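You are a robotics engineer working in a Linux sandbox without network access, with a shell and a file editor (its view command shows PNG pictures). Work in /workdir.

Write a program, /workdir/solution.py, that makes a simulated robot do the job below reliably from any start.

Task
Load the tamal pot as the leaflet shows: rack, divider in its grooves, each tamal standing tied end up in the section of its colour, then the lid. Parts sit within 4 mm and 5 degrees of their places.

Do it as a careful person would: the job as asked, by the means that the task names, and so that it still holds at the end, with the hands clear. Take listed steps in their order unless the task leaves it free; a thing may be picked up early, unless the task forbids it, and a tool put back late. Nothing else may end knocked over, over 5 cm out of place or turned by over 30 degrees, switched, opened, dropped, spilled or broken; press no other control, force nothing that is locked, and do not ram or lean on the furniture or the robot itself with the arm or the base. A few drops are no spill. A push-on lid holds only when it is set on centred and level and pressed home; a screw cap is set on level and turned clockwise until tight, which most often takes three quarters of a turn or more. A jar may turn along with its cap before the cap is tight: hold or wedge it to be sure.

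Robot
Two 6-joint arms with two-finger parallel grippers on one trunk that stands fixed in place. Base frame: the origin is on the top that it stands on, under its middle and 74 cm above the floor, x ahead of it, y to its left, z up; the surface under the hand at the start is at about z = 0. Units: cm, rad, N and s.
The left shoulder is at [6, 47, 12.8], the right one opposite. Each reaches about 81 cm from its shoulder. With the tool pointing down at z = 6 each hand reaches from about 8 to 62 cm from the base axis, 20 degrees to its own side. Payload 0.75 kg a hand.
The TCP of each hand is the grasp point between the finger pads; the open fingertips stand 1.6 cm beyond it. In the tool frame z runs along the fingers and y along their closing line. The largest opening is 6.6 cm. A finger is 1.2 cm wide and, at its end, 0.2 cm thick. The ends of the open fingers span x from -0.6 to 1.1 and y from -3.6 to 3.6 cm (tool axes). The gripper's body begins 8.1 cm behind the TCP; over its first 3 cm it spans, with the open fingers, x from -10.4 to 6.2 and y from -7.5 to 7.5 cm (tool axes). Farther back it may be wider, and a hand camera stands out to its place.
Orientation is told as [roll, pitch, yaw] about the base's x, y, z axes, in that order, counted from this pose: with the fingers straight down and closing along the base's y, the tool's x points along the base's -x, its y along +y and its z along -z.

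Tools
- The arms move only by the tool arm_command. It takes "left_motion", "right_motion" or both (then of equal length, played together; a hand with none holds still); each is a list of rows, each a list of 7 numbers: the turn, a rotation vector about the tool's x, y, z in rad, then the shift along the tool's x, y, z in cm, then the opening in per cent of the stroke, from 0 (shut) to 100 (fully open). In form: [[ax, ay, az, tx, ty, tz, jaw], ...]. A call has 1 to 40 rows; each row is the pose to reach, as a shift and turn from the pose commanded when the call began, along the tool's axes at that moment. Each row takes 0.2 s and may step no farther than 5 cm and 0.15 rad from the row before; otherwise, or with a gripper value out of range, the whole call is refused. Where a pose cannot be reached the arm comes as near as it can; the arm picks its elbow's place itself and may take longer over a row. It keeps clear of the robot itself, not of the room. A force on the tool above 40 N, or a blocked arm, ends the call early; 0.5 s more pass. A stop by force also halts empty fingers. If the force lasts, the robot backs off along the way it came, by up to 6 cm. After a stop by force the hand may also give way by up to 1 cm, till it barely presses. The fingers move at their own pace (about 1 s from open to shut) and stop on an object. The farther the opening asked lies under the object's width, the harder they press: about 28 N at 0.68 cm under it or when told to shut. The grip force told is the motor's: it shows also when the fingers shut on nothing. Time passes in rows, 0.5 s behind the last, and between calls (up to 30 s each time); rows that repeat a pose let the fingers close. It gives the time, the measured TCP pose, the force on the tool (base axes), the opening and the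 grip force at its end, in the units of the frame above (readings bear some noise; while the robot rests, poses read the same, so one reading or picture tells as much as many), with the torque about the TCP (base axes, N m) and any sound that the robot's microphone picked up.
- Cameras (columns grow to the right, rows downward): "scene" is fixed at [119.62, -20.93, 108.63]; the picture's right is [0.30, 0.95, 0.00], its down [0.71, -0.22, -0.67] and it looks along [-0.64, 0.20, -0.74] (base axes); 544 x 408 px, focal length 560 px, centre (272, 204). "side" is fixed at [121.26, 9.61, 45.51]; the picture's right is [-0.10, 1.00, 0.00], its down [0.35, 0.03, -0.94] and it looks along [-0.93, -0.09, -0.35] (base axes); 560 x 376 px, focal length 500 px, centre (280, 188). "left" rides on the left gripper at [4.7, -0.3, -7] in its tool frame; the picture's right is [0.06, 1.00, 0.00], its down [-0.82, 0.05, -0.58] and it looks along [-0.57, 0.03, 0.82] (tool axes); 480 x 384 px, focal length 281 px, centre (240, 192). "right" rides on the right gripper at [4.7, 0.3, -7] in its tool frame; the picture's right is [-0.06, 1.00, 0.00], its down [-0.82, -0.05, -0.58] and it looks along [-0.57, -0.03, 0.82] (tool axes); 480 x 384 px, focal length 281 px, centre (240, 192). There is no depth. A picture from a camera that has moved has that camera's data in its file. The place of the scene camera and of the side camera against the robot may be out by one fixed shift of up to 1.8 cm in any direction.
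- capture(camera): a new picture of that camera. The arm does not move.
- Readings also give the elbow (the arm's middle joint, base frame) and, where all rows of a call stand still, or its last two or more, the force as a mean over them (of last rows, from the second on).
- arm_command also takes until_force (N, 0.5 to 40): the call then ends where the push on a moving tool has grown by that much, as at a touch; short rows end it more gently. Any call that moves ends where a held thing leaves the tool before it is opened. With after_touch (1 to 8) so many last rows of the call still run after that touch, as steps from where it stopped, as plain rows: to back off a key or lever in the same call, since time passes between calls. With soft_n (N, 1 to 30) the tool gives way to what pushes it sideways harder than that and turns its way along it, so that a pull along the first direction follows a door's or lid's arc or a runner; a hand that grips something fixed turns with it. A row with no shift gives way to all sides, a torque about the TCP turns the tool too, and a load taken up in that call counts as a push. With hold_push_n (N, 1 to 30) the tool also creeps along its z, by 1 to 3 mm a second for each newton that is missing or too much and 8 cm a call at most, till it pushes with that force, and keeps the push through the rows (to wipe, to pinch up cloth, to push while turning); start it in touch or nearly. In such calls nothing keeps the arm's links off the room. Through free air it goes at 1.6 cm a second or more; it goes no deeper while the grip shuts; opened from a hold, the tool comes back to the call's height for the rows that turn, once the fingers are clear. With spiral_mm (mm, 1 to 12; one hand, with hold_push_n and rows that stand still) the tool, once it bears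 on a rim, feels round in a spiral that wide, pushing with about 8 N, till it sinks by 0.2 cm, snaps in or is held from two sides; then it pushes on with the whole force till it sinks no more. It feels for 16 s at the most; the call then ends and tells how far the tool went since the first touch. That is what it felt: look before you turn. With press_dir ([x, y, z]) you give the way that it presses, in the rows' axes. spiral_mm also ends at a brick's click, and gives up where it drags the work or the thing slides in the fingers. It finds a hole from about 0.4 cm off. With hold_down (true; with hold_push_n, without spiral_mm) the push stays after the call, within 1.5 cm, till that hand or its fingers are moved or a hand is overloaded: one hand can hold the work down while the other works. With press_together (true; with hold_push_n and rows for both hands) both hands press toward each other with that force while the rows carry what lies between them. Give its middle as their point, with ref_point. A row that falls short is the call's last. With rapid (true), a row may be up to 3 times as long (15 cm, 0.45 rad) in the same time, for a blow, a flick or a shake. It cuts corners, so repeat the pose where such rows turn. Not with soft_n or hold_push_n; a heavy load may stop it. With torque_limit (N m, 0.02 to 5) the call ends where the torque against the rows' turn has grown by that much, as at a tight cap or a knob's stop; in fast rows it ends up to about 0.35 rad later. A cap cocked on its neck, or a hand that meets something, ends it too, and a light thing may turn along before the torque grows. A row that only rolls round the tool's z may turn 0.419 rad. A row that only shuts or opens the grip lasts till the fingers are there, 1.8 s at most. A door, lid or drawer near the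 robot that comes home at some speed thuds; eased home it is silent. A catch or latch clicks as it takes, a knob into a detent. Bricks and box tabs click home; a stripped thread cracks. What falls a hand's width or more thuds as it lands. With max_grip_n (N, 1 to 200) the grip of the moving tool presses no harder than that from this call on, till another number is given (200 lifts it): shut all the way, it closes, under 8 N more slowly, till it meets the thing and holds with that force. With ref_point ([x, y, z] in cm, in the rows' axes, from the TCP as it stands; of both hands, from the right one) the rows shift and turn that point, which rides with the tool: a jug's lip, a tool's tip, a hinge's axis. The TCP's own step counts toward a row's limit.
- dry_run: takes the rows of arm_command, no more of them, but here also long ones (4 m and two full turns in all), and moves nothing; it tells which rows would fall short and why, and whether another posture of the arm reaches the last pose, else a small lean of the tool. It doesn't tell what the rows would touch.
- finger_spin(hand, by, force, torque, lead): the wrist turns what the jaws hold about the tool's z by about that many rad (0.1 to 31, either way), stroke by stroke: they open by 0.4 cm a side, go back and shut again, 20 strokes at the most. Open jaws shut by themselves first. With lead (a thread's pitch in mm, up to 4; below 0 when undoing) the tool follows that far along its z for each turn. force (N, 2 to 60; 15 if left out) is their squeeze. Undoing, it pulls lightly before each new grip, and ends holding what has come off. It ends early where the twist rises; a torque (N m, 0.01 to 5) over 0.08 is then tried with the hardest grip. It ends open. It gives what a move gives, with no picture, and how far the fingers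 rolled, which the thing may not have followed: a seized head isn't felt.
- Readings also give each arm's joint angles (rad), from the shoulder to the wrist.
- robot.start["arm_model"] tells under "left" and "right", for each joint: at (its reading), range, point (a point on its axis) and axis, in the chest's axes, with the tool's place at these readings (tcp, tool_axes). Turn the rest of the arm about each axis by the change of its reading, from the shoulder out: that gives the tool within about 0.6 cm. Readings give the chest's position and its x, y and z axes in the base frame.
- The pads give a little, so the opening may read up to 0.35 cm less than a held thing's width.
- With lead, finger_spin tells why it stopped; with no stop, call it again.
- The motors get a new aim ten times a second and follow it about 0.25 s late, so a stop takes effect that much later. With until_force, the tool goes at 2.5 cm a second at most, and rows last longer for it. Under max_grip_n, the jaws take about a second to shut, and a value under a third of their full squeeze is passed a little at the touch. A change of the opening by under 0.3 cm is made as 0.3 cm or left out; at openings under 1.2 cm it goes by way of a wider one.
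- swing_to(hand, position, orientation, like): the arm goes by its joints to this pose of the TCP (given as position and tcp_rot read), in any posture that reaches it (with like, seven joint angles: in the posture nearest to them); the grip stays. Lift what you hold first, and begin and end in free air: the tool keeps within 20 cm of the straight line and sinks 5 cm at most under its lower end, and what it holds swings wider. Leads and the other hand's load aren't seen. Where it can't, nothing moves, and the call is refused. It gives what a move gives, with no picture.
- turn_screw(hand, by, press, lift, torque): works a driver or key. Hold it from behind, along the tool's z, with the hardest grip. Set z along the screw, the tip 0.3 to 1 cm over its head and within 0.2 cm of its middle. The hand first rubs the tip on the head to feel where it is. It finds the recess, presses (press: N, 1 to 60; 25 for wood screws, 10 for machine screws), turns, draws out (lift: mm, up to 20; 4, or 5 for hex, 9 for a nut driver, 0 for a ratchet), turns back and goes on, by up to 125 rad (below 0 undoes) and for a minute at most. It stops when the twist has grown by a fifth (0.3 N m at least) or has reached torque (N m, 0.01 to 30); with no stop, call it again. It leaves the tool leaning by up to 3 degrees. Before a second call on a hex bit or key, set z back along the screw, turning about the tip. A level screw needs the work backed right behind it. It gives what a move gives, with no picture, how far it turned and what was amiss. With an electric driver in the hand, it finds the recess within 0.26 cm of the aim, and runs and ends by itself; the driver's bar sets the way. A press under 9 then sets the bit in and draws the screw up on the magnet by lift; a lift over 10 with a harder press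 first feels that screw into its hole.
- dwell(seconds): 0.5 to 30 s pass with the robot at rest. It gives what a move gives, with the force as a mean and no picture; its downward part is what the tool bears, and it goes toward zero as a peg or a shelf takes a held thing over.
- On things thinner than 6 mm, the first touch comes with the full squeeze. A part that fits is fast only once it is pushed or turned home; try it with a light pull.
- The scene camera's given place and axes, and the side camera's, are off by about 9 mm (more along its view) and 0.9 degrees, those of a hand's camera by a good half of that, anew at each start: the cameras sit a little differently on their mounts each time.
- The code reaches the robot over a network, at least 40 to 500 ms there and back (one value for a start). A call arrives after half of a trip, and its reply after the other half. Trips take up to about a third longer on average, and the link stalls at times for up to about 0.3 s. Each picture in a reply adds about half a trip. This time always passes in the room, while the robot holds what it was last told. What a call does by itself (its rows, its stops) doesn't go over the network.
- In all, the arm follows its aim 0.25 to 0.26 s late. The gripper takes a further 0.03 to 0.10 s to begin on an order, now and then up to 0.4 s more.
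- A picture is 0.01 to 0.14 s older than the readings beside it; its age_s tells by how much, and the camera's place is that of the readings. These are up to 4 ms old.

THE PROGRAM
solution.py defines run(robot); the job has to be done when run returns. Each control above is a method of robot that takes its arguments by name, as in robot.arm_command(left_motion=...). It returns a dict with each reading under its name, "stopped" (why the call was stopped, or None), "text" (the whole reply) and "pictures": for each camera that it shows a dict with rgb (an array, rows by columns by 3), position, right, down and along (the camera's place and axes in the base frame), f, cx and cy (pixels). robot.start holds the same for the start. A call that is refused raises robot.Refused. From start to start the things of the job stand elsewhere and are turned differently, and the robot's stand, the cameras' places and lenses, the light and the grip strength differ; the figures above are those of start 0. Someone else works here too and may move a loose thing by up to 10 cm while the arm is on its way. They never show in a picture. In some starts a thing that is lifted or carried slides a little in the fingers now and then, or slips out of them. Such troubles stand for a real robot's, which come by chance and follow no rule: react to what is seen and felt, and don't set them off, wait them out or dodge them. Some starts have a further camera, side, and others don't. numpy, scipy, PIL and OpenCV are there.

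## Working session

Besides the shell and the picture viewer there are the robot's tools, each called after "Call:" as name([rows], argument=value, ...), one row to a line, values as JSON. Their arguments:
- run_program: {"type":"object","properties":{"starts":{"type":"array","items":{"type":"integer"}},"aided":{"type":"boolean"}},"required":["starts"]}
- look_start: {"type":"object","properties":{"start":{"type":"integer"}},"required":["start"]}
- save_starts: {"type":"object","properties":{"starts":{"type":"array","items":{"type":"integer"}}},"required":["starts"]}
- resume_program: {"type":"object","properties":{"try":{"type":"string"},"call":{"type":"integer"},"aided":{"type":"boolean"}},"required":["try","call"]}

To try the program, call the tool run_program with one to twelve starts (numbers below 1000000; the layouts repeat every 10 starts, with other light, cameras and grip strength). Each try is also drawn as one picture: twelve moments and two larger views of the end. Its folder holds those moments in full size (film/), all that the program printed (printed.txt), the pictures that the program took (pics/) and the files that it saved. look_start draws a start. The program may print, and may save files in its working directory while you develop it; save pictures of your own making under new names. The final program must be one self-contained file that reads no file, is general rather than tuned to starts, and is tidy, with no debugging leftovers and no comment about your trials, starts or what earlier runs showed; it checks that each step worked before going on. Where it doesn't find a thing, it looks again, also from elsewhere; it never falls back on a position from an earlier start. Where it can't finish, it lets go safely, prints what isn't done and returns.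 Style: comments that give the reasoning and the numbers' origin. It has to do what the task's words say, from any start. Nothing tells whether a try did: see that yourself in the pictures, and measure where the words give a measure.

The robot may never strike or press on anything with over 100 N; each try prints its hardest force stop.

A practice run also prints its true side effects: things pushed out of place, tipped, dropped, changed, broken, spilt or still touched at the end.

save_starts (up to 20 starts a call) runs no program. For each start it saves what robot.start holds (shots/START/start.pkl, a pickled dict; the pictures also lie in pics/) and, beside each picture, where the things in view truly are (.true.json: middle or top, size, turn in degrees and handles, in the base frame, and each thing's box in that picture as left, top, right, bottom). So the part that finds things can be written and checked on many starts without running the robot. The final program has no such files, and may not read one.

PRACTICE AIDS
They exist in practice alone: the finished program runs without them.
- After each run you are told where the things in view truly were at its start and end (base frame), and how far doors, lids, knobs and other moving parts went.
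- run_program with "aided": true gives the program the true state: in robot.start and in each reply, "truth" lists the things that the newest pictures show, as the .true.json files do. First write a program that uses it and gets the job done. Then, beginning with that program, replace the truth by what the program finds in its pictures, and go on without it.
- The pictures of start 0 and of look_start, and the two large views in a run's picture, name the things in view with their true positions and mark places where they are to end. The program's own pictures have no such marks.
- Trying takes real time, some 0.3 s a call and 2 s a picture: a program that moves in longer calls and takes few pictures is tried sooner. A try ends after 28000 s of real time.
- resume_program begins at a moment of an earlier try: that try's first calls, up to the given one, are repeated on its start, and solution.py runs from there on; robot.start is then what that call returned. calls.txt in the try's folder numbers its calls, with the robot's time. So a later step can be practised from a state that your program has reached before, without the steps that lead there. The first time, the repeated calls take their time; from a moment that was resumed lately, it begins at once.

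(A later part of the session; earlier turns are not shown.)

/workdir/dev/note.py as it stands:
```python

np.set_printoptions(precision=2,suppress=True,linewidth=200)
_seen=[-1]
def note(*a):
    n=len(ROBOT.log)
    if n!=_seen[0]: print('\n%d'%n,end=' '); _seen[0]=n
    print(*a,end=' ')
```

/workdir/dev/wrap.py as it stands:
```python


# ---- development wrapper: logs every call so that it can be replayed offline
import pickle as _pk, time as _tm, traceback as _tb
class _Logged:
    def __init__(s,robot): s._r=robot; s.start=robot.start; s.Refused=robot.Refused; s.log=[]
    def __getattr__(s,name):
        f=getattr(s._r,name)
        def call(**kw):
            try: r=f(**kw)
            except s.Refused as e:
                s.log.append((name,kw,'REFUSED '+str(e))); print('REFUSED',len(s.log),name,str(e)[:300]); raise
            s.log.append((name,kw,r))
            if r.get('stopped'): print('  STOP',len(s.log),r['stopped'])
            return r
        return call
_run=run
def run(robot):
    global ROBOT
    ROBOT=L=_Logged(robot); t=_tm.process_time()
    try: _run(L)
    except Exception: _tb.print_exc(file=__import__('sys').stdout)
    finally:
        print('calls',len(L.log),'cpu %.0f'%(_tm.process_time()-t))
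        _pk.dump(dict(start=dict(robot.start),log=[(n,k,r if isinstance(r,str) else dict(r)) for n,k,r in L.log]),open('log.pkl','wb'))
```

Call:
run_program(starts=[5,0], aided=true)

```text
start 5: the program ran to its end; ended at 962 s after 490 calls; force stops 0; side effects: none; picture: runs/021_start5/film.png
truly, at the start (base frame, cm): steaming rack middle [42.8, -18.0, 7.5], turned 135.0 degrees; pot divider middle [50.2, 3.2, 5.8], turned -165.0 degrees; green tamal middle [13.4, 19.1, 6.4], turned 135.0 degrees; green tamal middle [22.6, 19.8, 6.4], turned 135.0 degrees; green tamal middle [4.2, 18.4, 6.4], turned 135.0 degrees; red tamal middle [14.1, 28.3, 6.4], turned 135.0 degrees; red tamal middle [12.7, 9.9, 6.4], turned 135.0 degrees; red tamal middle [17.7, 14.8, 6.4], turned 135.0 degrees; pink tamal middle [18.4, 24.0, 6.4], turned 135.0 degrees; pink tamal middle [9.2, 23.3, 6.4], turned 135.0 degrees; pink tamal middle [8.5, 14.1, 6.4], turned 135.0 degrees; domed lid middle [62.8, -16.8, 5.0], turned 135.0 degrees; tamal pot middle [27.9, -1.1, 7.0], turned 135.0 degrees; tamal work board middle [36.4, -0.4, 1.5], turned 135.0 degrees; leaflet middle [21.4, -27.7, 13.3], turned 140.0 degrees
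truly, at the end (base frame, cm): steaming rack middle [42.8, -18.0, 7.5], turned 135.0 degrees; pot divider middle [50.2, 3.2, 5.8], turned -165.0 degrees; green tamal middle [13.5, 19.0, 6.4], turned 137.0 degrees; green tamal middle [22.7, 19.7, 6.4], turned 134.0 degrees; green tamal middle [4.3, 18.3, 6.4], turned 137.0 degrees; red tamal middle [14.2, 28.2, 6.4], turned 134.0 degrees; red tamal middle [12.7, 9.7, 6.4], turned 137.0 degrees; red tamal middle [17.7, 14.7, 6.4], turned 142.0 degrees; pink tamal middle [18.4, 23.8, 6.4], turned 142.0 degrees; pink tamal middle [9.2, 23.2, 6.4], turned 138.0 degrees; pink tamal middle [8.3, 14.0, 6.4], turned 139.0 degrees; domed lid middle [62.8, -16.8, 5.0], turned 135.0 degrees; leaflet middle [21.4, -27.7, 13.3], turned 140.0 degrees; tamal pot middle [27.9, -1.1, 7.0], turned 135.0 degrees; tamal work board middle [36.4, -0.4, 1.5], turned 135.0 degrees
25 4.6 3.25 3.25 3.25 slide -0.08 0 135.0 
## 2 4.5 5.0 pad [-0.09 -0.01  5.02] gap 3.36 3.7 3.36 3.36 3.36 slide -0.02 2 135.0 
261 |see d0.26 sc0.51 red tamal sh0.71 su1.4  
## 3 14 5.0 pad [ 0.05 -0.06  4.99] gap 3.21 13.4 3.21 3.21 3.21 slide -0.10 1 135.0 
## 3 4.5 9.55 pad [-0.08 -0.01  9.66] gap 2.61 5.2 2.61 2.53 2.53 slide -0.53 1 133.0 
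## 3 4.5 7.0 pad [0.01 0.06 6.93] gap 3.25 4.2 3.25 3.25 3.25 slide -0.07 1 134.0 
## 3 4.5 5.0 pad [-0.05 -0.02  4.92] gap 3.35 3.9 3.35 3.35 3.35 slide 0.02 1 134.0 
## 3 14 7.0 pad [-0.   -0.08  7.08] gap 3.11 13.0 3.11 3.11 3.11 slide 0.01 1 134.0 
307 |see d0.26 sc0.49 pink tamal sh0.62 su1.1  
## 4 4.5 9.55 pad [-0.08 -0.04  9.49] gap 2.62 5.7 2.62 2.62 2.62 slide -0.02 1 135.0 
## 4 4.5 7.0 pad [0.01 0.02 6.97] gap 3.26 4.9 2.9 2.9 2.9 slide -1.52 1 135.0 
## 4 4.5 5.0 pad [-0.04 -0.    5.06] gap 3.37 3.8 3.37 3.37 3.37 slide 0.01 2 136.0 
## 4 14 7.0 pad [-0.08  0.04  7.2 ] gap 3.07 13.8 3.07 3.07 3.07 slide -0.00 3 136.0 
## 4 14 5.0 pad [-0.07  0.06  4.99] gap 3.21 13.6 3.21 3.21 3.21 slide -0.02 2 138.0 
352 |see d0.26 sc0.52 red tamal sh0.57 su1.3  
## 5 4.5 7.0 pad [-0.07 -0.01  7.04] gap 3.25 3.8 3.26 3.26 3.26 slide -0.00 2 135.0 
## 5 4.5 5.0 pad [-0.01 -0.01  4.99] gap 3.35 3.7 3.35 3.35 3.35 slide -0.01 1 135.0 
## 5 14 7.0 pad [-0.04  0.03  7.  ] gap 3.1 14.3 3.1 3.1 3.1 slide 0.01 2 136.0 
## 5 14 5.0 pad [-0.02 -0.02  5.03] gap 3.21 13.1 3.21 3.21 3.21 slide 0.08 1 136.0 
## 5 4.5 9.55 pad [-0.03  0.07  9.66] gap 2.6 4.7 2.6 2.6 2.6 slide -0.01 1 137.0 
398 |see d0.26 sc0.46 pink tamal sh0.64 su1.3  
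## 6 4.5 5.0 pad [ 0.01 -0.01  4.95] gap 3.38 3.5 3.36 3.36 3.36 slide -0.33 1 138.0 
## 6 14 7.0 pad [-0.04 -0.03  6.96] gap 3.1 13.1 3.1 3.1 3.1 slide 0.02 1 138.0 
## 6 14 5.0 pad [0.06 0.02 5.02] gap 3.21 12.9 3.21 3.21 3.21 slide 0.01 2 138.0 
## 6 4.5 9.55 pad [-0.01  0.03  9.62] gap 2.59 4.6 2.59 2.59 2.59 slide 0.00 0 139.0 
## 6 4.5 7.0 pad [ 0.07 -0.05  6.96] gap 3.24 4.5 3.24 3.24 3.24 slide -0.04 1 139.0 
444 |see d0.26 sc0.32 green tamal sh0.67 su0.9  
## 7 14 7.0 pad [-0.03  0.06  7.09] gap 3.09 13.7 3.09 3.09 3.09 slide 0.06 2 135.0 
## 7 14 5.0 pad [-0.05  0.08  5.11] gap 3.22 14.0 3.22 3.22 3.22 slide 0.08 3 135.0 
## 7 4.5 9.55 pad [0.13 0.02 9.72] gap 2.58 4.7 2.58 2.58 2.58 slide 0.02 1 135.0 
## 7 4.5 7.0 pad [ 0.02 -0.05  6.9 ] gap 3.29 3.0 3.29 3.29 3.29 slide -0.04 0 136.0 
## 7 4.5 5.0 pad [-0.04  0.09  5.  ] gap 3.32 5.1 3.32 3.32 3.32 slide 0.02 1 137.0 calls 490 cpu 49

start 0: the program ran to its end; ended at 1044 s after 509 calls; force stops 0; side effects: none; picture: runs/021_start0/film.png
truly, at the start (base frame, cm): steaming rack middle [42.8, -18.0, 7.5], turned 135.0 degrees; pot divider middle [50.2, 3.2, 5.8], turned -165.0 degrees; green tamal middle [13.4, 19.1, 6.4], turned 135.0 degrees; green tamal middle [22.6, 19.8, 6.4], turned 135.0 degrees; green tamal middle [4.2, 18.4, 6.4], turned 135.0 degrees; red tamal middle [14.1, 28.3, 6.4], turned 135.0 degrees; red tamal middle [12.7, 9.9, 6.4], turned 135.0 degrees; red tamal middle [17.7, 14.8, 6.4], turned 135.0 degrees; pink tamal middle [18.4, 24.0, 6.4], turned 135.0 degrees; pink tamal middle [9.2, 23.3, 6.4], turned 135.0 degrees; pink tamal middle [8.5, 14.1, 6.4], turned 135.0 degrees; domed lid middle [62.8, -16.8, 5.0], turned 135.0 degrees; tamal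 pot middle [27.9, -1.1, 7.0], turned 135.0 degrees; tamal work board middle [36.4, -0.4, 1.5], turned 135.0 degrees; leaflet middle [19.0, -25.7, 13.3], turned 140.0 degrees
truly, at the end (base frame, cm): steaming rack middle [42.8, -18.0, 7.5], turned 135.0 degrees; pot divider middle [50.2, 3.2, 5.8], turned -165.0 degrees; green tamal middle [13.4, 18.9, 6.4], turned 135.0 degrees; green tamal middle [22.6, 19.8, 6.4], turned 135.0 degrees; green tamal middle [4.1, 18.3, 6.4], turned 135.0 degrees; red tamal middle [14.2, 28.4, 6.4], turned 143.0 degrees; red tamal middle [12.7, 9.7, 6.4], turned 136.0 degrees; red tamal middle [17.5, 14.7, 6.4], turned 139.0 degrees; pink tamal middle [18.5, 24.1, 6.4], turned 134.0 degrees; pink tamal middle [9.0, 23.2, 6.4], turned 137.0 degrees; pink tamal middle [8.4, 14.0, 6.4], turned 135.0 degrees; domed lid middle [62.8, -16.9, 5.0], turned 135.0 degrees; leaflet middle [19.0, -25.7, 13.3], turned 140.0 degrees; tamal pot middle [27.9, -1.1, 7.0], turned 135.0 degrees; tamal work board middle [36.4, -0.4, 1.5], turned 135.0 degrees
 gap 3.25 4.8 3.25 3.25 3.25 slide 0.05 1 136.0 
## 2 4.5 5.0 pad [ 0.04 -0.01  5.07] gap 3.35 4.2 3.35 3.35 3.35 slide 0.01 0 135.0 
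277 |see d0.26 sc0.49 red tamal sh0.69 su1.9  
## 3 14 5.0 pad [-0.   -0.08  5.05] gap 3.22 13.4 3.22 3.22 3.22 slide 0.10 2 135.0 
## 3 4.5 9.55 pad [-0.06  0.01  9.46] gap 2.64 4.2 2.2 2.2 2.2 slide -1.73 1 137.0 
## 3 4.5 7.0 pad [-0.1  -0.01  7.13] gap 3.22 5.5 3.22 3.22 3.22 slide 0.05 4 138.0 
## 3 4.5 5.0 pad [-0.09  0.03  4.99] gap 3.35 2.4 3.38 3.38 3.38 slide -0.03 3 142.0 
## 3 14 7.0 pad [0.06 0.01 6.87] gap 3.07 13.0 3.07 3.07 3.07 slide 0.03 2 142.0 
325 |see d0.26 sc0.41 pink tamal sh0.74 su0.9  
## 4 4.5 9.55 pad [-0.04  0.06  9.56] gap 2.67 3.0 2.67 2.67 2.67 slide -0.01 1 135.0 
## 4 4.5 7.0 pad [-0.09  0.05  7.  ] gap 3.25 5.2 3.25 3.25 3.25 slide 0.12 2 135.0 
## 4 4.5 5.0 pad [ 0.01 -0.08  4.95] gap 3.38 3.4 3.38 3.38 3.38 slide 0.00 0 137.0 
## 4 14 7.0 pad [ 0.1  -0.05  7.13] gap 3.07 13.3 3.07 3.07 3.07 slide 0.05 1 137.0 
## 4 14 5.0 pad [-0.07  0.04  4.96] gap 3.19 13.1 3.19 3.19 3.19 slide 0.03 1 137.0 
368 |see d0.26 sc0.44 red tamal sh0.69 su1.7  
## 5 4.5 7.0 pad [ 0.01 -0.    6.92] gap 3.29 3.8 3.29 3.29 3.29 slide 0.04 1 135.0 
## 5 4.5 5.0 pad [0.04 0.02 4.94] gap 3.35 4.5 3.35 3.35 3.35 slide 0.00 0 135.0 
## 5 14 7.0 pad [ 0.08 -0.04  7.03] gap 3.13 13.3 3.13 3.13 3.13 slide 0.04 1 135.0 
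## 5 14 5.0 pad [-0.09  0.06  5.09] gap 3.22 12.2 3.22 3.22 3.22 slide 0.03 0 136.0 
## 5 4.5 9.55 pad [0.05 0.02 9.55] gap 2.67 4.8 2.67 2.67 2.67 slide -0.02 1 136.0 
415 |see d0.26 sc0.38 pink tamal sh0.68 su1.4  
## 6 4.5 5.0 pad [-0.01 -0.06  4.88] gap 3.35 4.7 3.35 3.35 3.35 slide -0.04 0 135.0 
## 6 14 7.0 pad [ 0.05 -0.01  6.98] gap 3.13 12.8 3.13 3.13 3.13 slide 0.03 1 135.0 
## 6 14 5.0 pad [-0.03 -0.05  4.98] gap 3.22 13.4 3.22 3.22 3.22 slide 0.06 0 135.0 
## 6 4.5 9.55 pad [ 0.07 -0.03  9.62] gap 2.6 5.2 2.6 2.6 2.6 slide 0.03 0 135.0 
## 6 4.5 7.0 pad [-0.06  0.1   6.96] gap 3.25 4.4 3.25 3.25 3.25 slide 0.03 1 135.0 
462 |see d0.26 sc0.34 green tamal sh0.60 su1.8  
## 7 14 7.0 pad [0.04 0.02 6.97] gap 3.1 12.7 3.1 3.1 3.1 slide 0.05 1 136.0 
## 7 14 5.0 pad [-0.04 -0.01  5.18] gap 3.19 13.0 3.19 3.19 3.19 slide -0.02 0 135.0 
## 7 4.5 9.55 pad [ 0.06 -0.03  9.35] gap 2.7 2.1 2.7 2.7 2.7 slide 0.01 1 135.0 
## 7 4.5 7.0 pad [-0.04  0.04  7.22] gap 3.19 5.1 3.19 3.19 3.19 slide -0.00 1 135.0 
## 7 4.5 5.0 pad [-0.08  0.04  4.98] gap 3.35 4.5 3.35 3.35 3.35 slide -0.04 0 135.0 calls 509 cpu 39
```

```bash
cd /workdir && for d in runs/021*; do echo $d; grep -E "^##" $d/printed.txt | sed 's/(left hand).*//' | cut -c1-130; done
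```

```text
runs/021_start0
## 90 pad [-0.07  0.03 11.11] gap 2.33 3.2 (array([22.7, 19.7,  6.4]), 1, 135.0, [3.6, 2.8, 10.4]) 
## 90 pad [ 0.08 -0.03 10.86] gap 2.39 2.1  
## 90 pad [-0.04  0.   10.54] gap 2.45 3.9  
## 90 pad [-0.01 -0.09 10.24] gap 2.51 4.1  
## 90 pad [0.05 0.02 9.81] gap 2.67 2.2  
## 90 pad [-0.05  0.    9.62] gap 2.7 2.9  
## 90 pad [ 0.   -0.02  9.27] gap 2.79 2.3  
## 90 pad [-0.03  0.02  8.69] gap 2.94 2.0  
## 90 pad [-0.03  0.01  8.5 ] gap 2.98 3.4  
## 90 pad [0.04 0.01 7.81] gap 3.1 4.4  
## 90 pad [-0.06  0.01  7.15] gap 3.32 2.9  
## 90 pad [-0.05  0.01  6.47] gap 3.32 3.3  
## 90 pad [0.07 0.   5.68] gap 3.35 2.7  
## 90 pad [0.06 0.04 5.02] gap 3.35 2.7 (array([22.9, 19.7,  6.4]), 1, 141.0, [3.6, 2.8, 10.4]) 
## 0 pad [-0.07 -0.01 11.01] gap 1.89 4.0 (array([22.8, 19.8,  6.4]), 1, 141.0, [3.6, 2.8, 10.4]) 
## 0 pad [-0.04 -0.01 11.04] gap 1.83 4.9  
## 0 pad [-0.01  0.05 10.56] gap 1.95 3.0  
## 0 pad [-0.08  0.01 10.28] gap 2.05 2.7  
## 0 pad [0.01 0.04 9.96] gap 2.11 1.8  
## 0 pad [ 0.03 -0.05  9.54] gap 2.14 4.3  
## 0 pad [-0.06 -0.03  9.17] gap 2.23 2.2  
## 0 pad [ 0.   -0.03  8.82] gap 2.29 3.8  
## 0 pad [-0.05  0.06  8.38] gap 2.39 2.5  
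## 0 pad [-0.06 -0.05  7.76] gap 2.45 4.7  
## 0 pad [0.06 0.06 7.19] gap 2.57 3.9  
## 0 pad [-0.05 -0.03  6.51] gap 2.6 3.3  
## 0 pad [ 0.07 -0.06  5.61] gap 2.64 3.0  
## 0 pad [-0.    0.03  4.99] gap 2.64 3.4 (array([22.5, 19.7,  6.4]), 2, 135.0, [3.6, 2.8, 10.4]) 
## 0 4.5 7.0 pad [0.03 0.05 6.91] gap 3.29 3.2 3.29 3.29 3.29 slide 0.02 2 134.0 
## 0 4.5 5.0 pad [-0.01 -0.01  4.91] gap 3.32 5.0 3.35 3.35 3.35 slide 0.08 0 134.0 
## 0 14 7.0 pad [-0.1  -0.02  7.11] gap 3.13 12.7 2.79 2.79 2.79 slide -1.45 4 133.0 
## 0 14 5.0 pad [-0.04  0.01  4.98] gap 3.22 11.8 3.22 3.22 3.22 slide 0.00 0 134.0 
## 0 4.5 9.55 pad [-0.11  0.    9.68] gap 2.67 3.3 2.64 2.64 2.64 slide 0.04 1 134.0 
## 1 4.5 5.0 pad [ 0.02 -0.04  4.98] gap 3.35 4.9 3.35 3.35 3.35 slide -0.02 0 136.0 
## 1 14 7.0 pad [0.04 0.05 7.06] gap 3.1 12.7 3.13 3.13 3.13 slide 0.01 0 137.0 
## 1 14 5.0 pad [-0.11 -0.02  5.04] gap 3.22 12.6 3.22 3.22 3.22 slide 0.02 1 137.0 
## 1 4.5 9.55 pad [-0.   -0.11  9.69] gap 2.6 5.3 2.6 2.6 2.6 slide 0.03 0 139.0 
## 1 4.5 7.0 pad [0.01 0.01 6.88] gap 3.22 5.4 3.22 3.22 3.22 slide 0.03 1 139.0 
## 2 14 7.0 pad [ 0.12 -0.04  6.85] gap 3.13 12.5 3.13 3.13 3.13 slide 0.03 1 135.0 
## 2 14 5.0 pad [-0.08  0.    5.1 ] gap 3.22 11.8 3.22 3.22 3.22 slide 0.02 1 135.0 
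## 2 4.5 9.55 pad [-0.03 -0.12  9.67] gap 2.6 4.6 2.6 2.6 2.6 slide 0.05 1 136.0 
## 2 4.5 7.0 pad [0.02 0.06 6.97] gap 3.25 4.8 3.25 3.25 3.25 slide 0.05 1 136.0 
## 2 4.5 5.0 pad [ 0.04 -0.01  5.07] gap 3.35 4.2 3.35 3.35 3.35 slide 0.01 0 135.0 
## 3 14 5.0 pad [-0.   -0.08  5.05] gap 3.22 13.4 3.22 3.22 3.22 slide 0.10 2 135.0 
## 3 4.5 9.55 pad [-0.06  0.01  9.46] gap 2.64 4.2 2.2 2.2 2.2 slide -1.73 1 137.0 
## 3 4.5 7.0 pad [-0.1  -0.01  7.13] gap 3.22 5.5 3.22 3.22 3.22 slide 0.05 4 138.0 
## 3 4.5 5.0 pad [-0.09  0.03  4.99] gap 3.35 2.4 3.38 3.38 3.38 slide -0.03 3 142.0 
## 3 14 7.0 pad [0.06 0.01 6.87] gap 3.07 13.0 3.07 3.07 3.07 slide 0.03 2 142.0 
## 4 4.5 9.55 pad [-0.04  0.06  9.56] gap 2.67 3.0 2.67 2.67 2.67 slide -0.01 1 135.0 
## 4 4.5 7.0 pad [-0.09  0.05  7.  ] gap 3.25 5.2 3.25 3.25 3.25 slide 0.12 2 135.0 
## 4 4.5 5.0 pad [ 0.01 -0.08  4.95] gap 3.38 3.4 3.38 3.38 3.38 slide 0.00 0 137.0 
## 4 14 7.0 pad [ 0.1  -0.05  7.13] gap 3.07 13.3 3.07 3.07 3.07 slide 0.05 1 137.0 
## 4 14 5.0 pad [-0.07  0.04  4.96] gap 3.19 13.1 3.19 3.19 3.19 slide 0.03 1 137.0 
## 5 4.5 7.0 pad [ 0.01 -0.    6.92] gap 3.29 3.8 3.29 3.29 3.29 slide 0.04 1 135.0 
## 5 4.5 5.0 pad [0.04 0.02 4.94] gap 3.35 4.5 3.35 3.35 3.35 slide 0.00 0 135.0 
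## 5 14 7.0 pad [ 0.08 -0.04  7.03] gap 3.13 13.3 3.13 3.13 3.13 slide 0.04 1 135.0 
## 5 14 5.0 pad [-0.09  0.06  5.09] gap 3.22 12.2 3.22 3.22 3.22 slide 0.03 0 136.0 
## 5 4.5 9.55 pad [0.05 0.02 9.55] gap 2.67 4.8 2.67 2.67 2.67 slide -0.02 1 136.0 
## 6 4.5 5.0 pad [-0.01 -0.06  4.88] gap 3.35 4.7 3.35 3.35 3.35 slide -0.04 0 135.0 
## 6 14 7.0 pad [ 0.05 -0.01  6.98] gap 3.13 12.8 3.13 3.13 3.13 slide 0.03 1 135.0 
## 6 14 5.0 pad [-0.03 -0.05  4.98] gap 3.22 13.4 3.22 3.22 3.22 slide 0.06 0 135.0 
## 6 4.5 9.55 pad [ 0.07 -0.03  9.62] gap 2.6 5.2 2.6 2.6 2.6 slide 0.03 0 135.0 
## 6 4.5 7.0 pad [-0.06  0.1   6.96] gap 3.25 4.4 3.25 3.25 3.25 slide 0.03 1 135.0 
## 7 14 7.0 pad [0.04 0.02 6.97] gap 3.1 12.7 3.1 3.1 3.1 slide 0.05 1 136.0 
## 7 14 5.0 pad [-0.04 -0.01  5.18] gap 3.19 13.0 3.19 3.19 3.19 slide -0.02 0 135.0 
## 7 4.5 9.55 pad [ 0.06 -0.03  9.35] gap 2.7 2.1 2.7 2.7 2.7 slide 0.01 1 135.0 
## 7 4.5 7.0 pad [-0.04  0.04  7.22] gap 3.19 5.1 3.19 3.19 3.19 slide -0.00 1 135.0 
## 7 4.5 5.0 pad [-0.08  0.04  4.98] gap 3.35 4.5 3.35 3.35 3.35 slide -0.04 0 135.0 calls 509 cpu 39
runs/021_start5
## 90 pad [ 0.03 -0.03 11.07] gap 2.27 4.0 (array([22.7, 19.7,  6.4]), 1, 135.0, [3.6, 2.8, 10.4]) 
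## 90 pad [ 0.02  0.   11.07] gap 2.3 2.7  
## 90 pad [ 0.02 -0.02 10.48] gap 2.44 2.6  
## 90 pad [ 0.   -0.08 10.5 ] gap 2.45 2.7  
## 90 pad [ 0.08 -0.05  9.8 ] gap 2.64 1.6  
## 90 pad [ 0.05 -0.08  9.82] gap 2.57 3.9  
## 90 pad [-0.03  0.04  9.23] gap 2.78 2.0  
## 90 pad [-0.02  0.    8.79] gap 2.84 3.5  
## 90 pad [ 0.02 -0.04  8.25] gap 3.03 1.7  
## 90 pad [-0.07  0.    7.79] gap 3.14 2.1  
## 90 pad [-0.08  0.03  7.33] gap 3.19 4.1  
## 90 pad [ 0.03 -0.02  6.58] gap 3.33 3.3  
## 90 pad [ 0.07 -0.07  5.63] gap 3.36 2.9  
## 90 pad [0.02 0.   4.94] gap 3.37 4.5 (array([22.9, 19.6,  6.5]), 2, 133.0, [3.6, 2.8, 10.4]) 
## 0 pad [-0.05  0.08 10.99] gap 1.82 3.7 (array([22.7, 19.7,  6.4]), 1, 133.0, [3.6, 2.8, 10.4]) 
## 0 pad [ 0.    0.08 11.03] gap 1.83 2.9  
## 0 pad [ 0.05  0.03 10.48] gap 1.94 2.1  
## 0 pad [ 0.05  0.03 10.5 ] gap 1.9 4.3  
## 0 pad [-0.   -0.01  9.86] gap 2.05 2.2  
## 0 pad [-0.02 -0.    9.88] gap 2.03 2.9  
## 0 pad [-0.12  0.02  9.16] gap 2.17 3.7  
## 0 pad [ 0.01 -0.01  8.79] gap 2.23 3.3  
## 0 pad [-0.06  0.01  8.27] gap 2.33 3.4  
## 0 pad [0.02 0.03 7.81] gap 2.44 2.8  
## 0 pad [-0.02  0.01  7.2 ] gap 2.51 4.0  
## 0 pad [-0.11  0.05  6.5 ] gap 2.58 4.2  
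## 0 pad [0.04 0.02 5.75] gap 2.62 3.2  
## 0 pad [-0.03 -0.02  4.91] gap 2.64 2.9 (array([22.7, 19.8,  6.4]), 0, 134.0, [3.6, 2.8, 10.4]) 
## 0 4.5 7.0 pad [ 0.   -0.11  6.88] gap 3.25 5.1 3.25 3.25 3.25 slide -0.04 2 135.0 
## 0 4.5 5.0 pad [-0.11 -0.    5.18] gap 3.39 2.6 3.39 3.39 3.39 slide 0.02 2 136.0 
## 0 14 7.0 pad [-0.09 -0.08  7.11] gap 3.1 14.1 3.1 3.1 3.1 slide 0.02 1 137.0 
## 0 14 5.0 pad [ 0.01 -0.01  5.03] gap 3.2 13.8 3.2 3.2 3.2 slide -0.06 1 137.0 
## 0 4.5 9.55 pad [-0.1  -0.02  9.74] gap 2.59 4.2 2.59 2.59 2.59 slide 0.02 1 141.0 
## 1 4.5 5.0 pad [-0.05 -0.01  4.94] gap 3.37 3.7 3.37 3.37 3.37 slide -0.01 2 136.0 
## 1 14 7.0 pad [-0.07  0.04  7.08] gap 3.1 13.1 3.1 3.1 3.1 slide -0.01 2 136.0 
## 1 14 5.0 pad [-0.07  0.07  5.06] gap 3.22 13.4 3.22 3.22 3.22 slide 0.06 2 136.0 
## 1 4.5 9.55 pad [ 0.02 -0.03  9.66] gap 2.59 4.5 2.59 2.59 2.59 slide -0.02 0 136.0 
## 1 4.5 7.0 pad [0.   0.08 7.03] gap 3.23 4.8 3.24 3.24 3.16 slide -0.44 1 142.0 
## 2 14 7.0 pad [-0.04  0.03  7.03] gap 3.13 13.2 3.13 3.13 3.13 slide 0.06 2 135.0 
## 2 14 5.0 pad [-0.03  0.05  4.98] gap 3.22 12.9 3.22 3.22 3.22 slide -0.02 2 135.0 
## 2 4.5 9.55 pad [-0.   -0.02  9.69] gap 2.61 4.1 2.61 2.61 2.61 slide -0.02 0 135.0 
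## 2 4.5 7.0 pad [ 0.09 -0.04  7.  ] gap 3.25 4.6 3.25 3.25 3.25 slide -0.08 0 135.0 
## 2 4.5 5.0 pad [-0.09 -0.01  5.02] gap 3.36 3.7 3.36 3.36 3.36 slide -0.02 2 135.0 
## 3 14 5.0 pad [ 0.05 -0.06  4.99] gap 3.21 13.4 3.21 3.21 3.21 slide -0.10 1 135.0 
## 3 4.5 9.55 pad [-0.08 -0.01  9.66] gap 2.61 5.2 2.61 2.53 2.53 slide -0.53 1 133.0 
## 3 4.5 7.0 pad [0.01 0.06 6.93] gap 3.25 4.2 3.25 3.25 3.25 slide -0.07 1 134.0 
## 3 4.5 5.0 pad [-0.05 -0.02  4.92] gap 3.35 3.9 3.35 3.35 3.35 slide 0.02 1 134.0 
## 3 14 7.0 pad [-0.   -0.08  7.08] gap 3.11 13.0 3.11 3.11 3.11 slide 0.01 1 134.0 
## 4 4.5 9.55 pad [-0.08 -0.04  9.49] gap 2.62 5.7 2.62 2.62 2.62 slide -0.02 1 135.0 
## 4 4.5 7.0 pad [0.01 0.02 6.97] gap 3.26 4.9 2.9 2.9 2.9 slide -1.52 1 135.0 
## 4 4.5 5.0 pad [-0.04 -0.    5.06] gap 3.37 3.8 3.37 3.37 3.37 slide 0.01 2 136.0 
## 4 14 7.0 pad [-0.08  0.04  7.2 ] gap 3.07 13.8 3.07 3.07 3.07 slide -0.00 3 136.0 
## 4 14 5.0 pad [-0.07  0.06  4.99] gap 3.21 13.6 3.21 3.21 3.21 slide -0.02 2 138.0 
## 5 4.5 7.0 pad [-0.07 -0.01  7.04] gap 3.25 3.8 3.26 3.26 3.26 slide -0.00 2 135.0 
## 5 4.5 5.0 pad [-0.01 -0.01  4.99] gap 3.35 3.7 3.35 3.35 3.35 slide -0.01 1 135.0 
## 5 14 7.0 pad [-0.04  0.03  7.  ] gap 3.1 14.3 3.1 3.1 3.1 slide 0.01 2 136.0 
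## 5 14 5.0 pad [-0.02 -0.02  5.03] gap 3.21 13.1 3.21 3.21 3.21 slide 0.08 1 136.0 
## 5 4.5 9.55 pad [-0.03  0.07  9.66] gap 2.6 4.7 2.6 2.6 2.6 slide -0.01 1 137.0 
## 6 4.5 5.0 pad [ 0.01 -0.01  4.95] gap 3.38 3.5 3.36 3.36 3.36 slide -0.33 1 138.0 
## 6 14 7.0 pad [-0.04 -0.03  6.96] gap 3.1 13.1 3.1 3.1 3.1 slide 0.02 1 138.0 
## 6 14 5.0 pad [0.06 0.02 5.02] gap 3.21 12.9 3.21 3.21 3.21 slide 0.01 2 138.0 
## 6 4.5 9.55 pad [-0.01  0.03  9.62] gap 2.59 4.6 2.59 2.59 2.59 slide 0.00 0 139.0 
## 6 4.5 7.0 pad [ 0.07 -0.05  6.96] gap 3.24 4.5 3.24 3.24 3.24 slide -0.04 1 139.0 
## 7 14 7.0 pad [-0.03  0.06  7.09] gap 3.09 13.7 3.09 3.09 3.09 slide 0.06 2 135.0 
## 7 14 5.0 pad [-0.05  0.08  5.11] gap 3.22 14.0 3.22 3.22 3.22 slide 0.08 3 135.0 
## 7 4.5 9.55 pad [0.13 0.02 9.72] gap 2.58 4.7 2.58 2.58 2.58 slide 0.02 1 135.0 
## 7 4.5 7.0 pad [ 0.02 -0.05  6.9 ] gap 3.29 3.0 3.29 3.29 3.29 slide -0.04 0 136.0 
## 7 4.5 5.0 pad [-0.04  0.09  5.  ] gap 3.32 5.1 3.32 3.32 3.32 slide 0.02 1 137.0 calls 490 cpu 49
```

```bash
cd /workdir && cat mk.sh && wc -l src/* && cat src/p1_geom.py src/p2_state.py
```

```text
#!/bin/sh
# mk.sh [file...]: sources + given files + logging wrapper
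cd /workdir; cat src/p[1-9]*.py "$@" dev/note.py dev/wrap.py > solution.py
  133 src/p1_geom.py
  127 src/p2_state.py
  340 src/p3_shapes.py
  311 src/p4_sight.py
  154 src/p5_arm.py
  133 src/p6_plan.py
  387 src/p7_job.py
 1585 total
import collections
import itertools

import cv2
import numpy as np
from scipy.spatial.transform import Rotation

UP = np.array([0.0, 0.0, 1.0])
FINGERS_DOWN = np.diag([-1.0, 1.0, -1.0])   # the tool's axes at roll, pitch and yaw 0
BOARD = 1.2                                 # height of the work board's top


class Failed(Exception):
    """A step did not work; it may be begun anew."""


# ---------------------------------------------------------------- geometry

def turn(v):
    """Rotation matrix of a rotation vector."""
    return cv2.Rodrigues(np.asarray(v, float))[0]


def turn_z(degrees):
    return turn(UP * np.radians(degrees))


def turn_vector(R):
    return Rotation.from_matrix(R).as_rotvec()


def heading(degrees):
    return turn_z(degrees)[:, 0]


def bearing(v):
    return np.degrees(np.arctan2(v[1], v[0]))


def wrap(degrees, period=360.0):
    return (degrees + period / 2) % period - period / 2


def norm(v):
    return np.linalg.norm(v, axis=-1)


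def unit(v):
    return v / np.maximum(norm(v), 1e-9)[..., None]


class Pose:
    """Axes R (as columns) and origin t; a @ b chains two poses, a(points) maps points."""

    def __init__(self, R=np.eye(3), t=(0, 0, 0)):
        self.R, self.t = np.array(R, float), np.array(t, float)

    def __matmul__(self, other):
        return Pose(self.R @ other.R, self(other.t))

    def __call__(self, points):
        return np.asarray(points, float) @ self.R.T + self.t

    def inverse(self):
        return Pose(self.R.T, -self.R.T @ self.t)

    def shifted(self, by):
        return Pose(self.R, self.t + by)

    def toward(self, other, part):
        """The pose that part of the way to another."""
        return Pose(self.R @ turn(turn_vector(self.R.T @ other.R) * part), self.t + (other.t - self.t) * part)

    @property
    def yaw(self):
        return bearing(self.R[:, 0])

    @property
    def tilt(self):
        return np.degrees(np.arccos(np.clip(self.R[2, 2], -1, 1)))


def nearest_rotation(M):
    u, _, vt = np.linalg.svd(M)
    return u @ vt


def tool_axes(yaw, lean):
    """Fingers down and leaning toward the heading yaw; the closing line stays level."""
    return turn_z(yaw) @ turn([0, -np.radians(lean), 0]) @ FINGERS_DOWN


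def tool_reading(reply, side):
    R = Rotation.from_euler("xyz", reply[side + "_tcp_rot"]).as_matrix()
    return Pose(R @ FINGERS_DOWN, reply[side + "_position"])


class Chain:
    """An arm's six joints (the robot lists a seventh that never turns), from its own model."""
    JOINTS = [0, 1, 3, 4, 5, 6]

    def __init__(self, start, side):
        model = start["arm_model"][side]
        chest = Pose(np.array(start["chest axes"]).T, start["chest position"])
        self.at = np.array(model["at"])[self.JOINTS]
        self.low, self.high = np.array(model["range"])[self.JOINTS].T
        self.points = chest(np.array(model["point"])[self.JOINTS])
        self.axes = unit(np.array(model["axis"])[self.JOINTS] @ chest.R.T)
        self.tool = chest @ Pose(nearest_rotation(np.array(model["tool_axes"]).T), model["tcp"])
        self.shoulder, self.wrist = self.points[1], self.tool.inverse()(self.points[4])
        self.length = norm(self.points[2] - self.points[1]) + norm(self.points[4] - self.points[2])

    def forward(self, q):
        """The tool's pose, and each joint's place and axis."""
        R, t = np.eye(3), np.zeros(3)
        points, axes = np.empty((6, 3)), np.empty((6, 3))
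        for j in range(6):
            points[j], axes[j] = R @ self.points[j] + t, R @ self.axes[j]
            R = R @ turn(self.axes[j] * (q[j] - self.at[j]))
            t = points[j] - R @ self.points[j]
        return Pose(R, t) @ self.tool, points, axes

    def inverse(self, pose, q):
        """Joint angles near q that reach the pose, or None. A radian weighs as much as the hand's 20 cm."""
        for _ in range(30):
            now, points, axes = self.forward(q)
            miss = np.r_[pose.t - now.t, 20 * turn_vector(pose.R @ now.R.T)]
            if np.abs(miss).max() < 0.005:
                return q
            J = np.vstack([np.cross(axes, now.t - points).T, 20 * axes.T])
            step = np.linalg.solve(J.T @ J + 0.2 * np.eye(6), J.T @ miss)
            q = np.clip(q + step * min(1, 0.5 / np.abs(step).max()), self.low, self.high)
        return None


# ---------------------------------------------------------------- what is known, and how well

class Belief:
    """One Gaussian over all unknowns: the joints' errors, the cameras' seats and the things' poses.

    Every picture refines it (an iterated Kalman filter), so looking at a thing of known shape
    both finds that thing and calibrates the arm that carries the camera.
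    """

    def __init__(self):
        self.x, self.P = np.zeros(0), np.zeros((0, 0))

    def add(self, spread):
        block = slice(len(self.x), len(self.x) + len(spread))
        self.x, self.P = np.pad(self.x, (0, len(spread))), np.pad(self.P, (0, len(spread)))
        self.forget(block, spread)
        return block

    def forget(self, block, spread):
        self.x[block], self.P[block], self.P[:, block] = 0, 0, 0
        self.P[block, block] = np.diag(np.square(spread))

    def fade(self, block, keep, spread):
        """Let a block drift: it keeps that share of its value and tends toward the given spread."""
        self.x[block] *= keep
        self.P[block] *= keep
        self.P[:, block] *= keep
        self.P[block, block] += np.diag(np.square(spread)) * (1 - keep ** 2)


def spread_of(shift, tilt, yaw):
    """Spreads of a pose from cm (one number, or x, y and z) and degrees."""
    return np.r_[np.broadcast_to(shift, 3), np.radians([tilt, tilt, yaw])]


class Frame:
    """An uncertain pose in the room, or on its parent: a hand or another frame."""

    def __init__(self, belief, pose, spread, parent=None):
        self.belief, self.block = belief, belief.add(spread)
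        self.seat(pose, spread, parent)

    def seat(self, pose, spread, parent=None):
        self.guess, self.parent = pose, parent
        self.belief.forget(self.block, spread)

    def loosen(self, spread):
        self.belief.P[self.block, self.block] += np.diag(np.square(spread))

    @property
    def local(self):
        x = self.belief.x[self.block]
        return Pose(turn(x[3:]) @ self.guess.R, self.guess.t + x[:3])

    @property
    def pose(self):
        return self.locate()[0]

    def locate(self):
        """The pose in the room, and the twist (turn, shift at the origin) that each unknown gives it."""
        above, twists = self.parent.locate() if self.parent else (Pose(), np.zeros((6, len(self.belief.x))))
        pose = above @ self.local
        twists[:, self.block] = np.block([[np.zeros((3, 3)), above.R], [above.R, np.cross(pose.t, above.R.T).T]])
        return pose, twists


class Hand:
    """Where a hand truly is, given its motors' readings q.

    The tool lies up to 6 degrees from where it is read. That is modelled per joint as a fixed
    offset, a sag that grows with the weight's lever, and a rest that holds only near one posture.
    """
    OFFSET = np.radians([1.0, 1.5, 1.5, 2.0, 2.0, 2.0])
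    SAG = np.radians([0.01, 0.02, 0.03, 0.08, 0.08, 0.01])      # per cm of lever
    REST = np.radians([0.12, 0.15, 0.2, 0.4, 0.4, 0.3])

    def __init__(self, belief, start, side):
        self.belief, self.side, self.chain = belief, side, Chain(start, side)
        self.offset, self.sag, self.rest = (belief.add(s) for s in (self.OFFSET, self.SAG, self.REST))
        self.q = self.chain.at
        self.read(start)
        self.mount = tool_reading(start, side).inverse() @ camera_reading(start["pictures"][side])
        # The camera sits about 3.3 mm and a third of a degree off its given place, in each axis.
        self.camera = Frame(belief, self.mount, spread_of(0.35, 0.35, 0.35), self)

    def read(self, reply):
        self.gap = reply[self.side + "_finger_gap"]
        self.follow(tool_reading(reply, self.side), np.array(reply[self.side + "_joint angles"])[Chain.JOINTS])

    def follow(self, tool, q):
        """Take the angles from the tool's reading, which has more digits than theirs."""
        exact = self.chain.inverse(tool, q)
        q = q if exact is None else exact
        self.belief.fade(self.rest, np.exp(-norm(q - self.q) / 2.0), self.REST)
        self.q = q

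    def levers(self, q):
        """Gravity's lever about each joint; the weight is taken to lie at the last joint."""
        _, points, axes = self.chain.forward(q)
        return np.sum(np.cross(points[5] - points, -UP) * axes, axis=1)

    def errors(self, q):
        x = self.belief.x
        return x[self.offset] + x[self.sag] * self.levers(q) + x[self.rest]

    def locate(self):
        pose, points, axes = self.chain.forward(self.q + self.errors(self.q))
        per_joint = np.vstack([axes.T, np.cross(points, axes).T])
        twists = np.zeros((6, len(self.belief.x)))
        twists[:, self.offset] = twists[:, self.rest] = per_joint
        twists[:, self.sag] = per_joint * self.levers(self.q)
        return pose, twists

    @property
    def pose(self):
        return self.locate()[0]

    def angles_for(self, pose, near):
        """The motor readings at which the tool truly has this pose, or None."""
        q = self.chain.inverse(pose, near)
        return None if q is None else q - self.errors(q - self.errors(q))


def camera_reading(data):
    return Pose(nearest_rotation(np.array([data["right"], data["down"], data["along"]]).T), data["position"])
```

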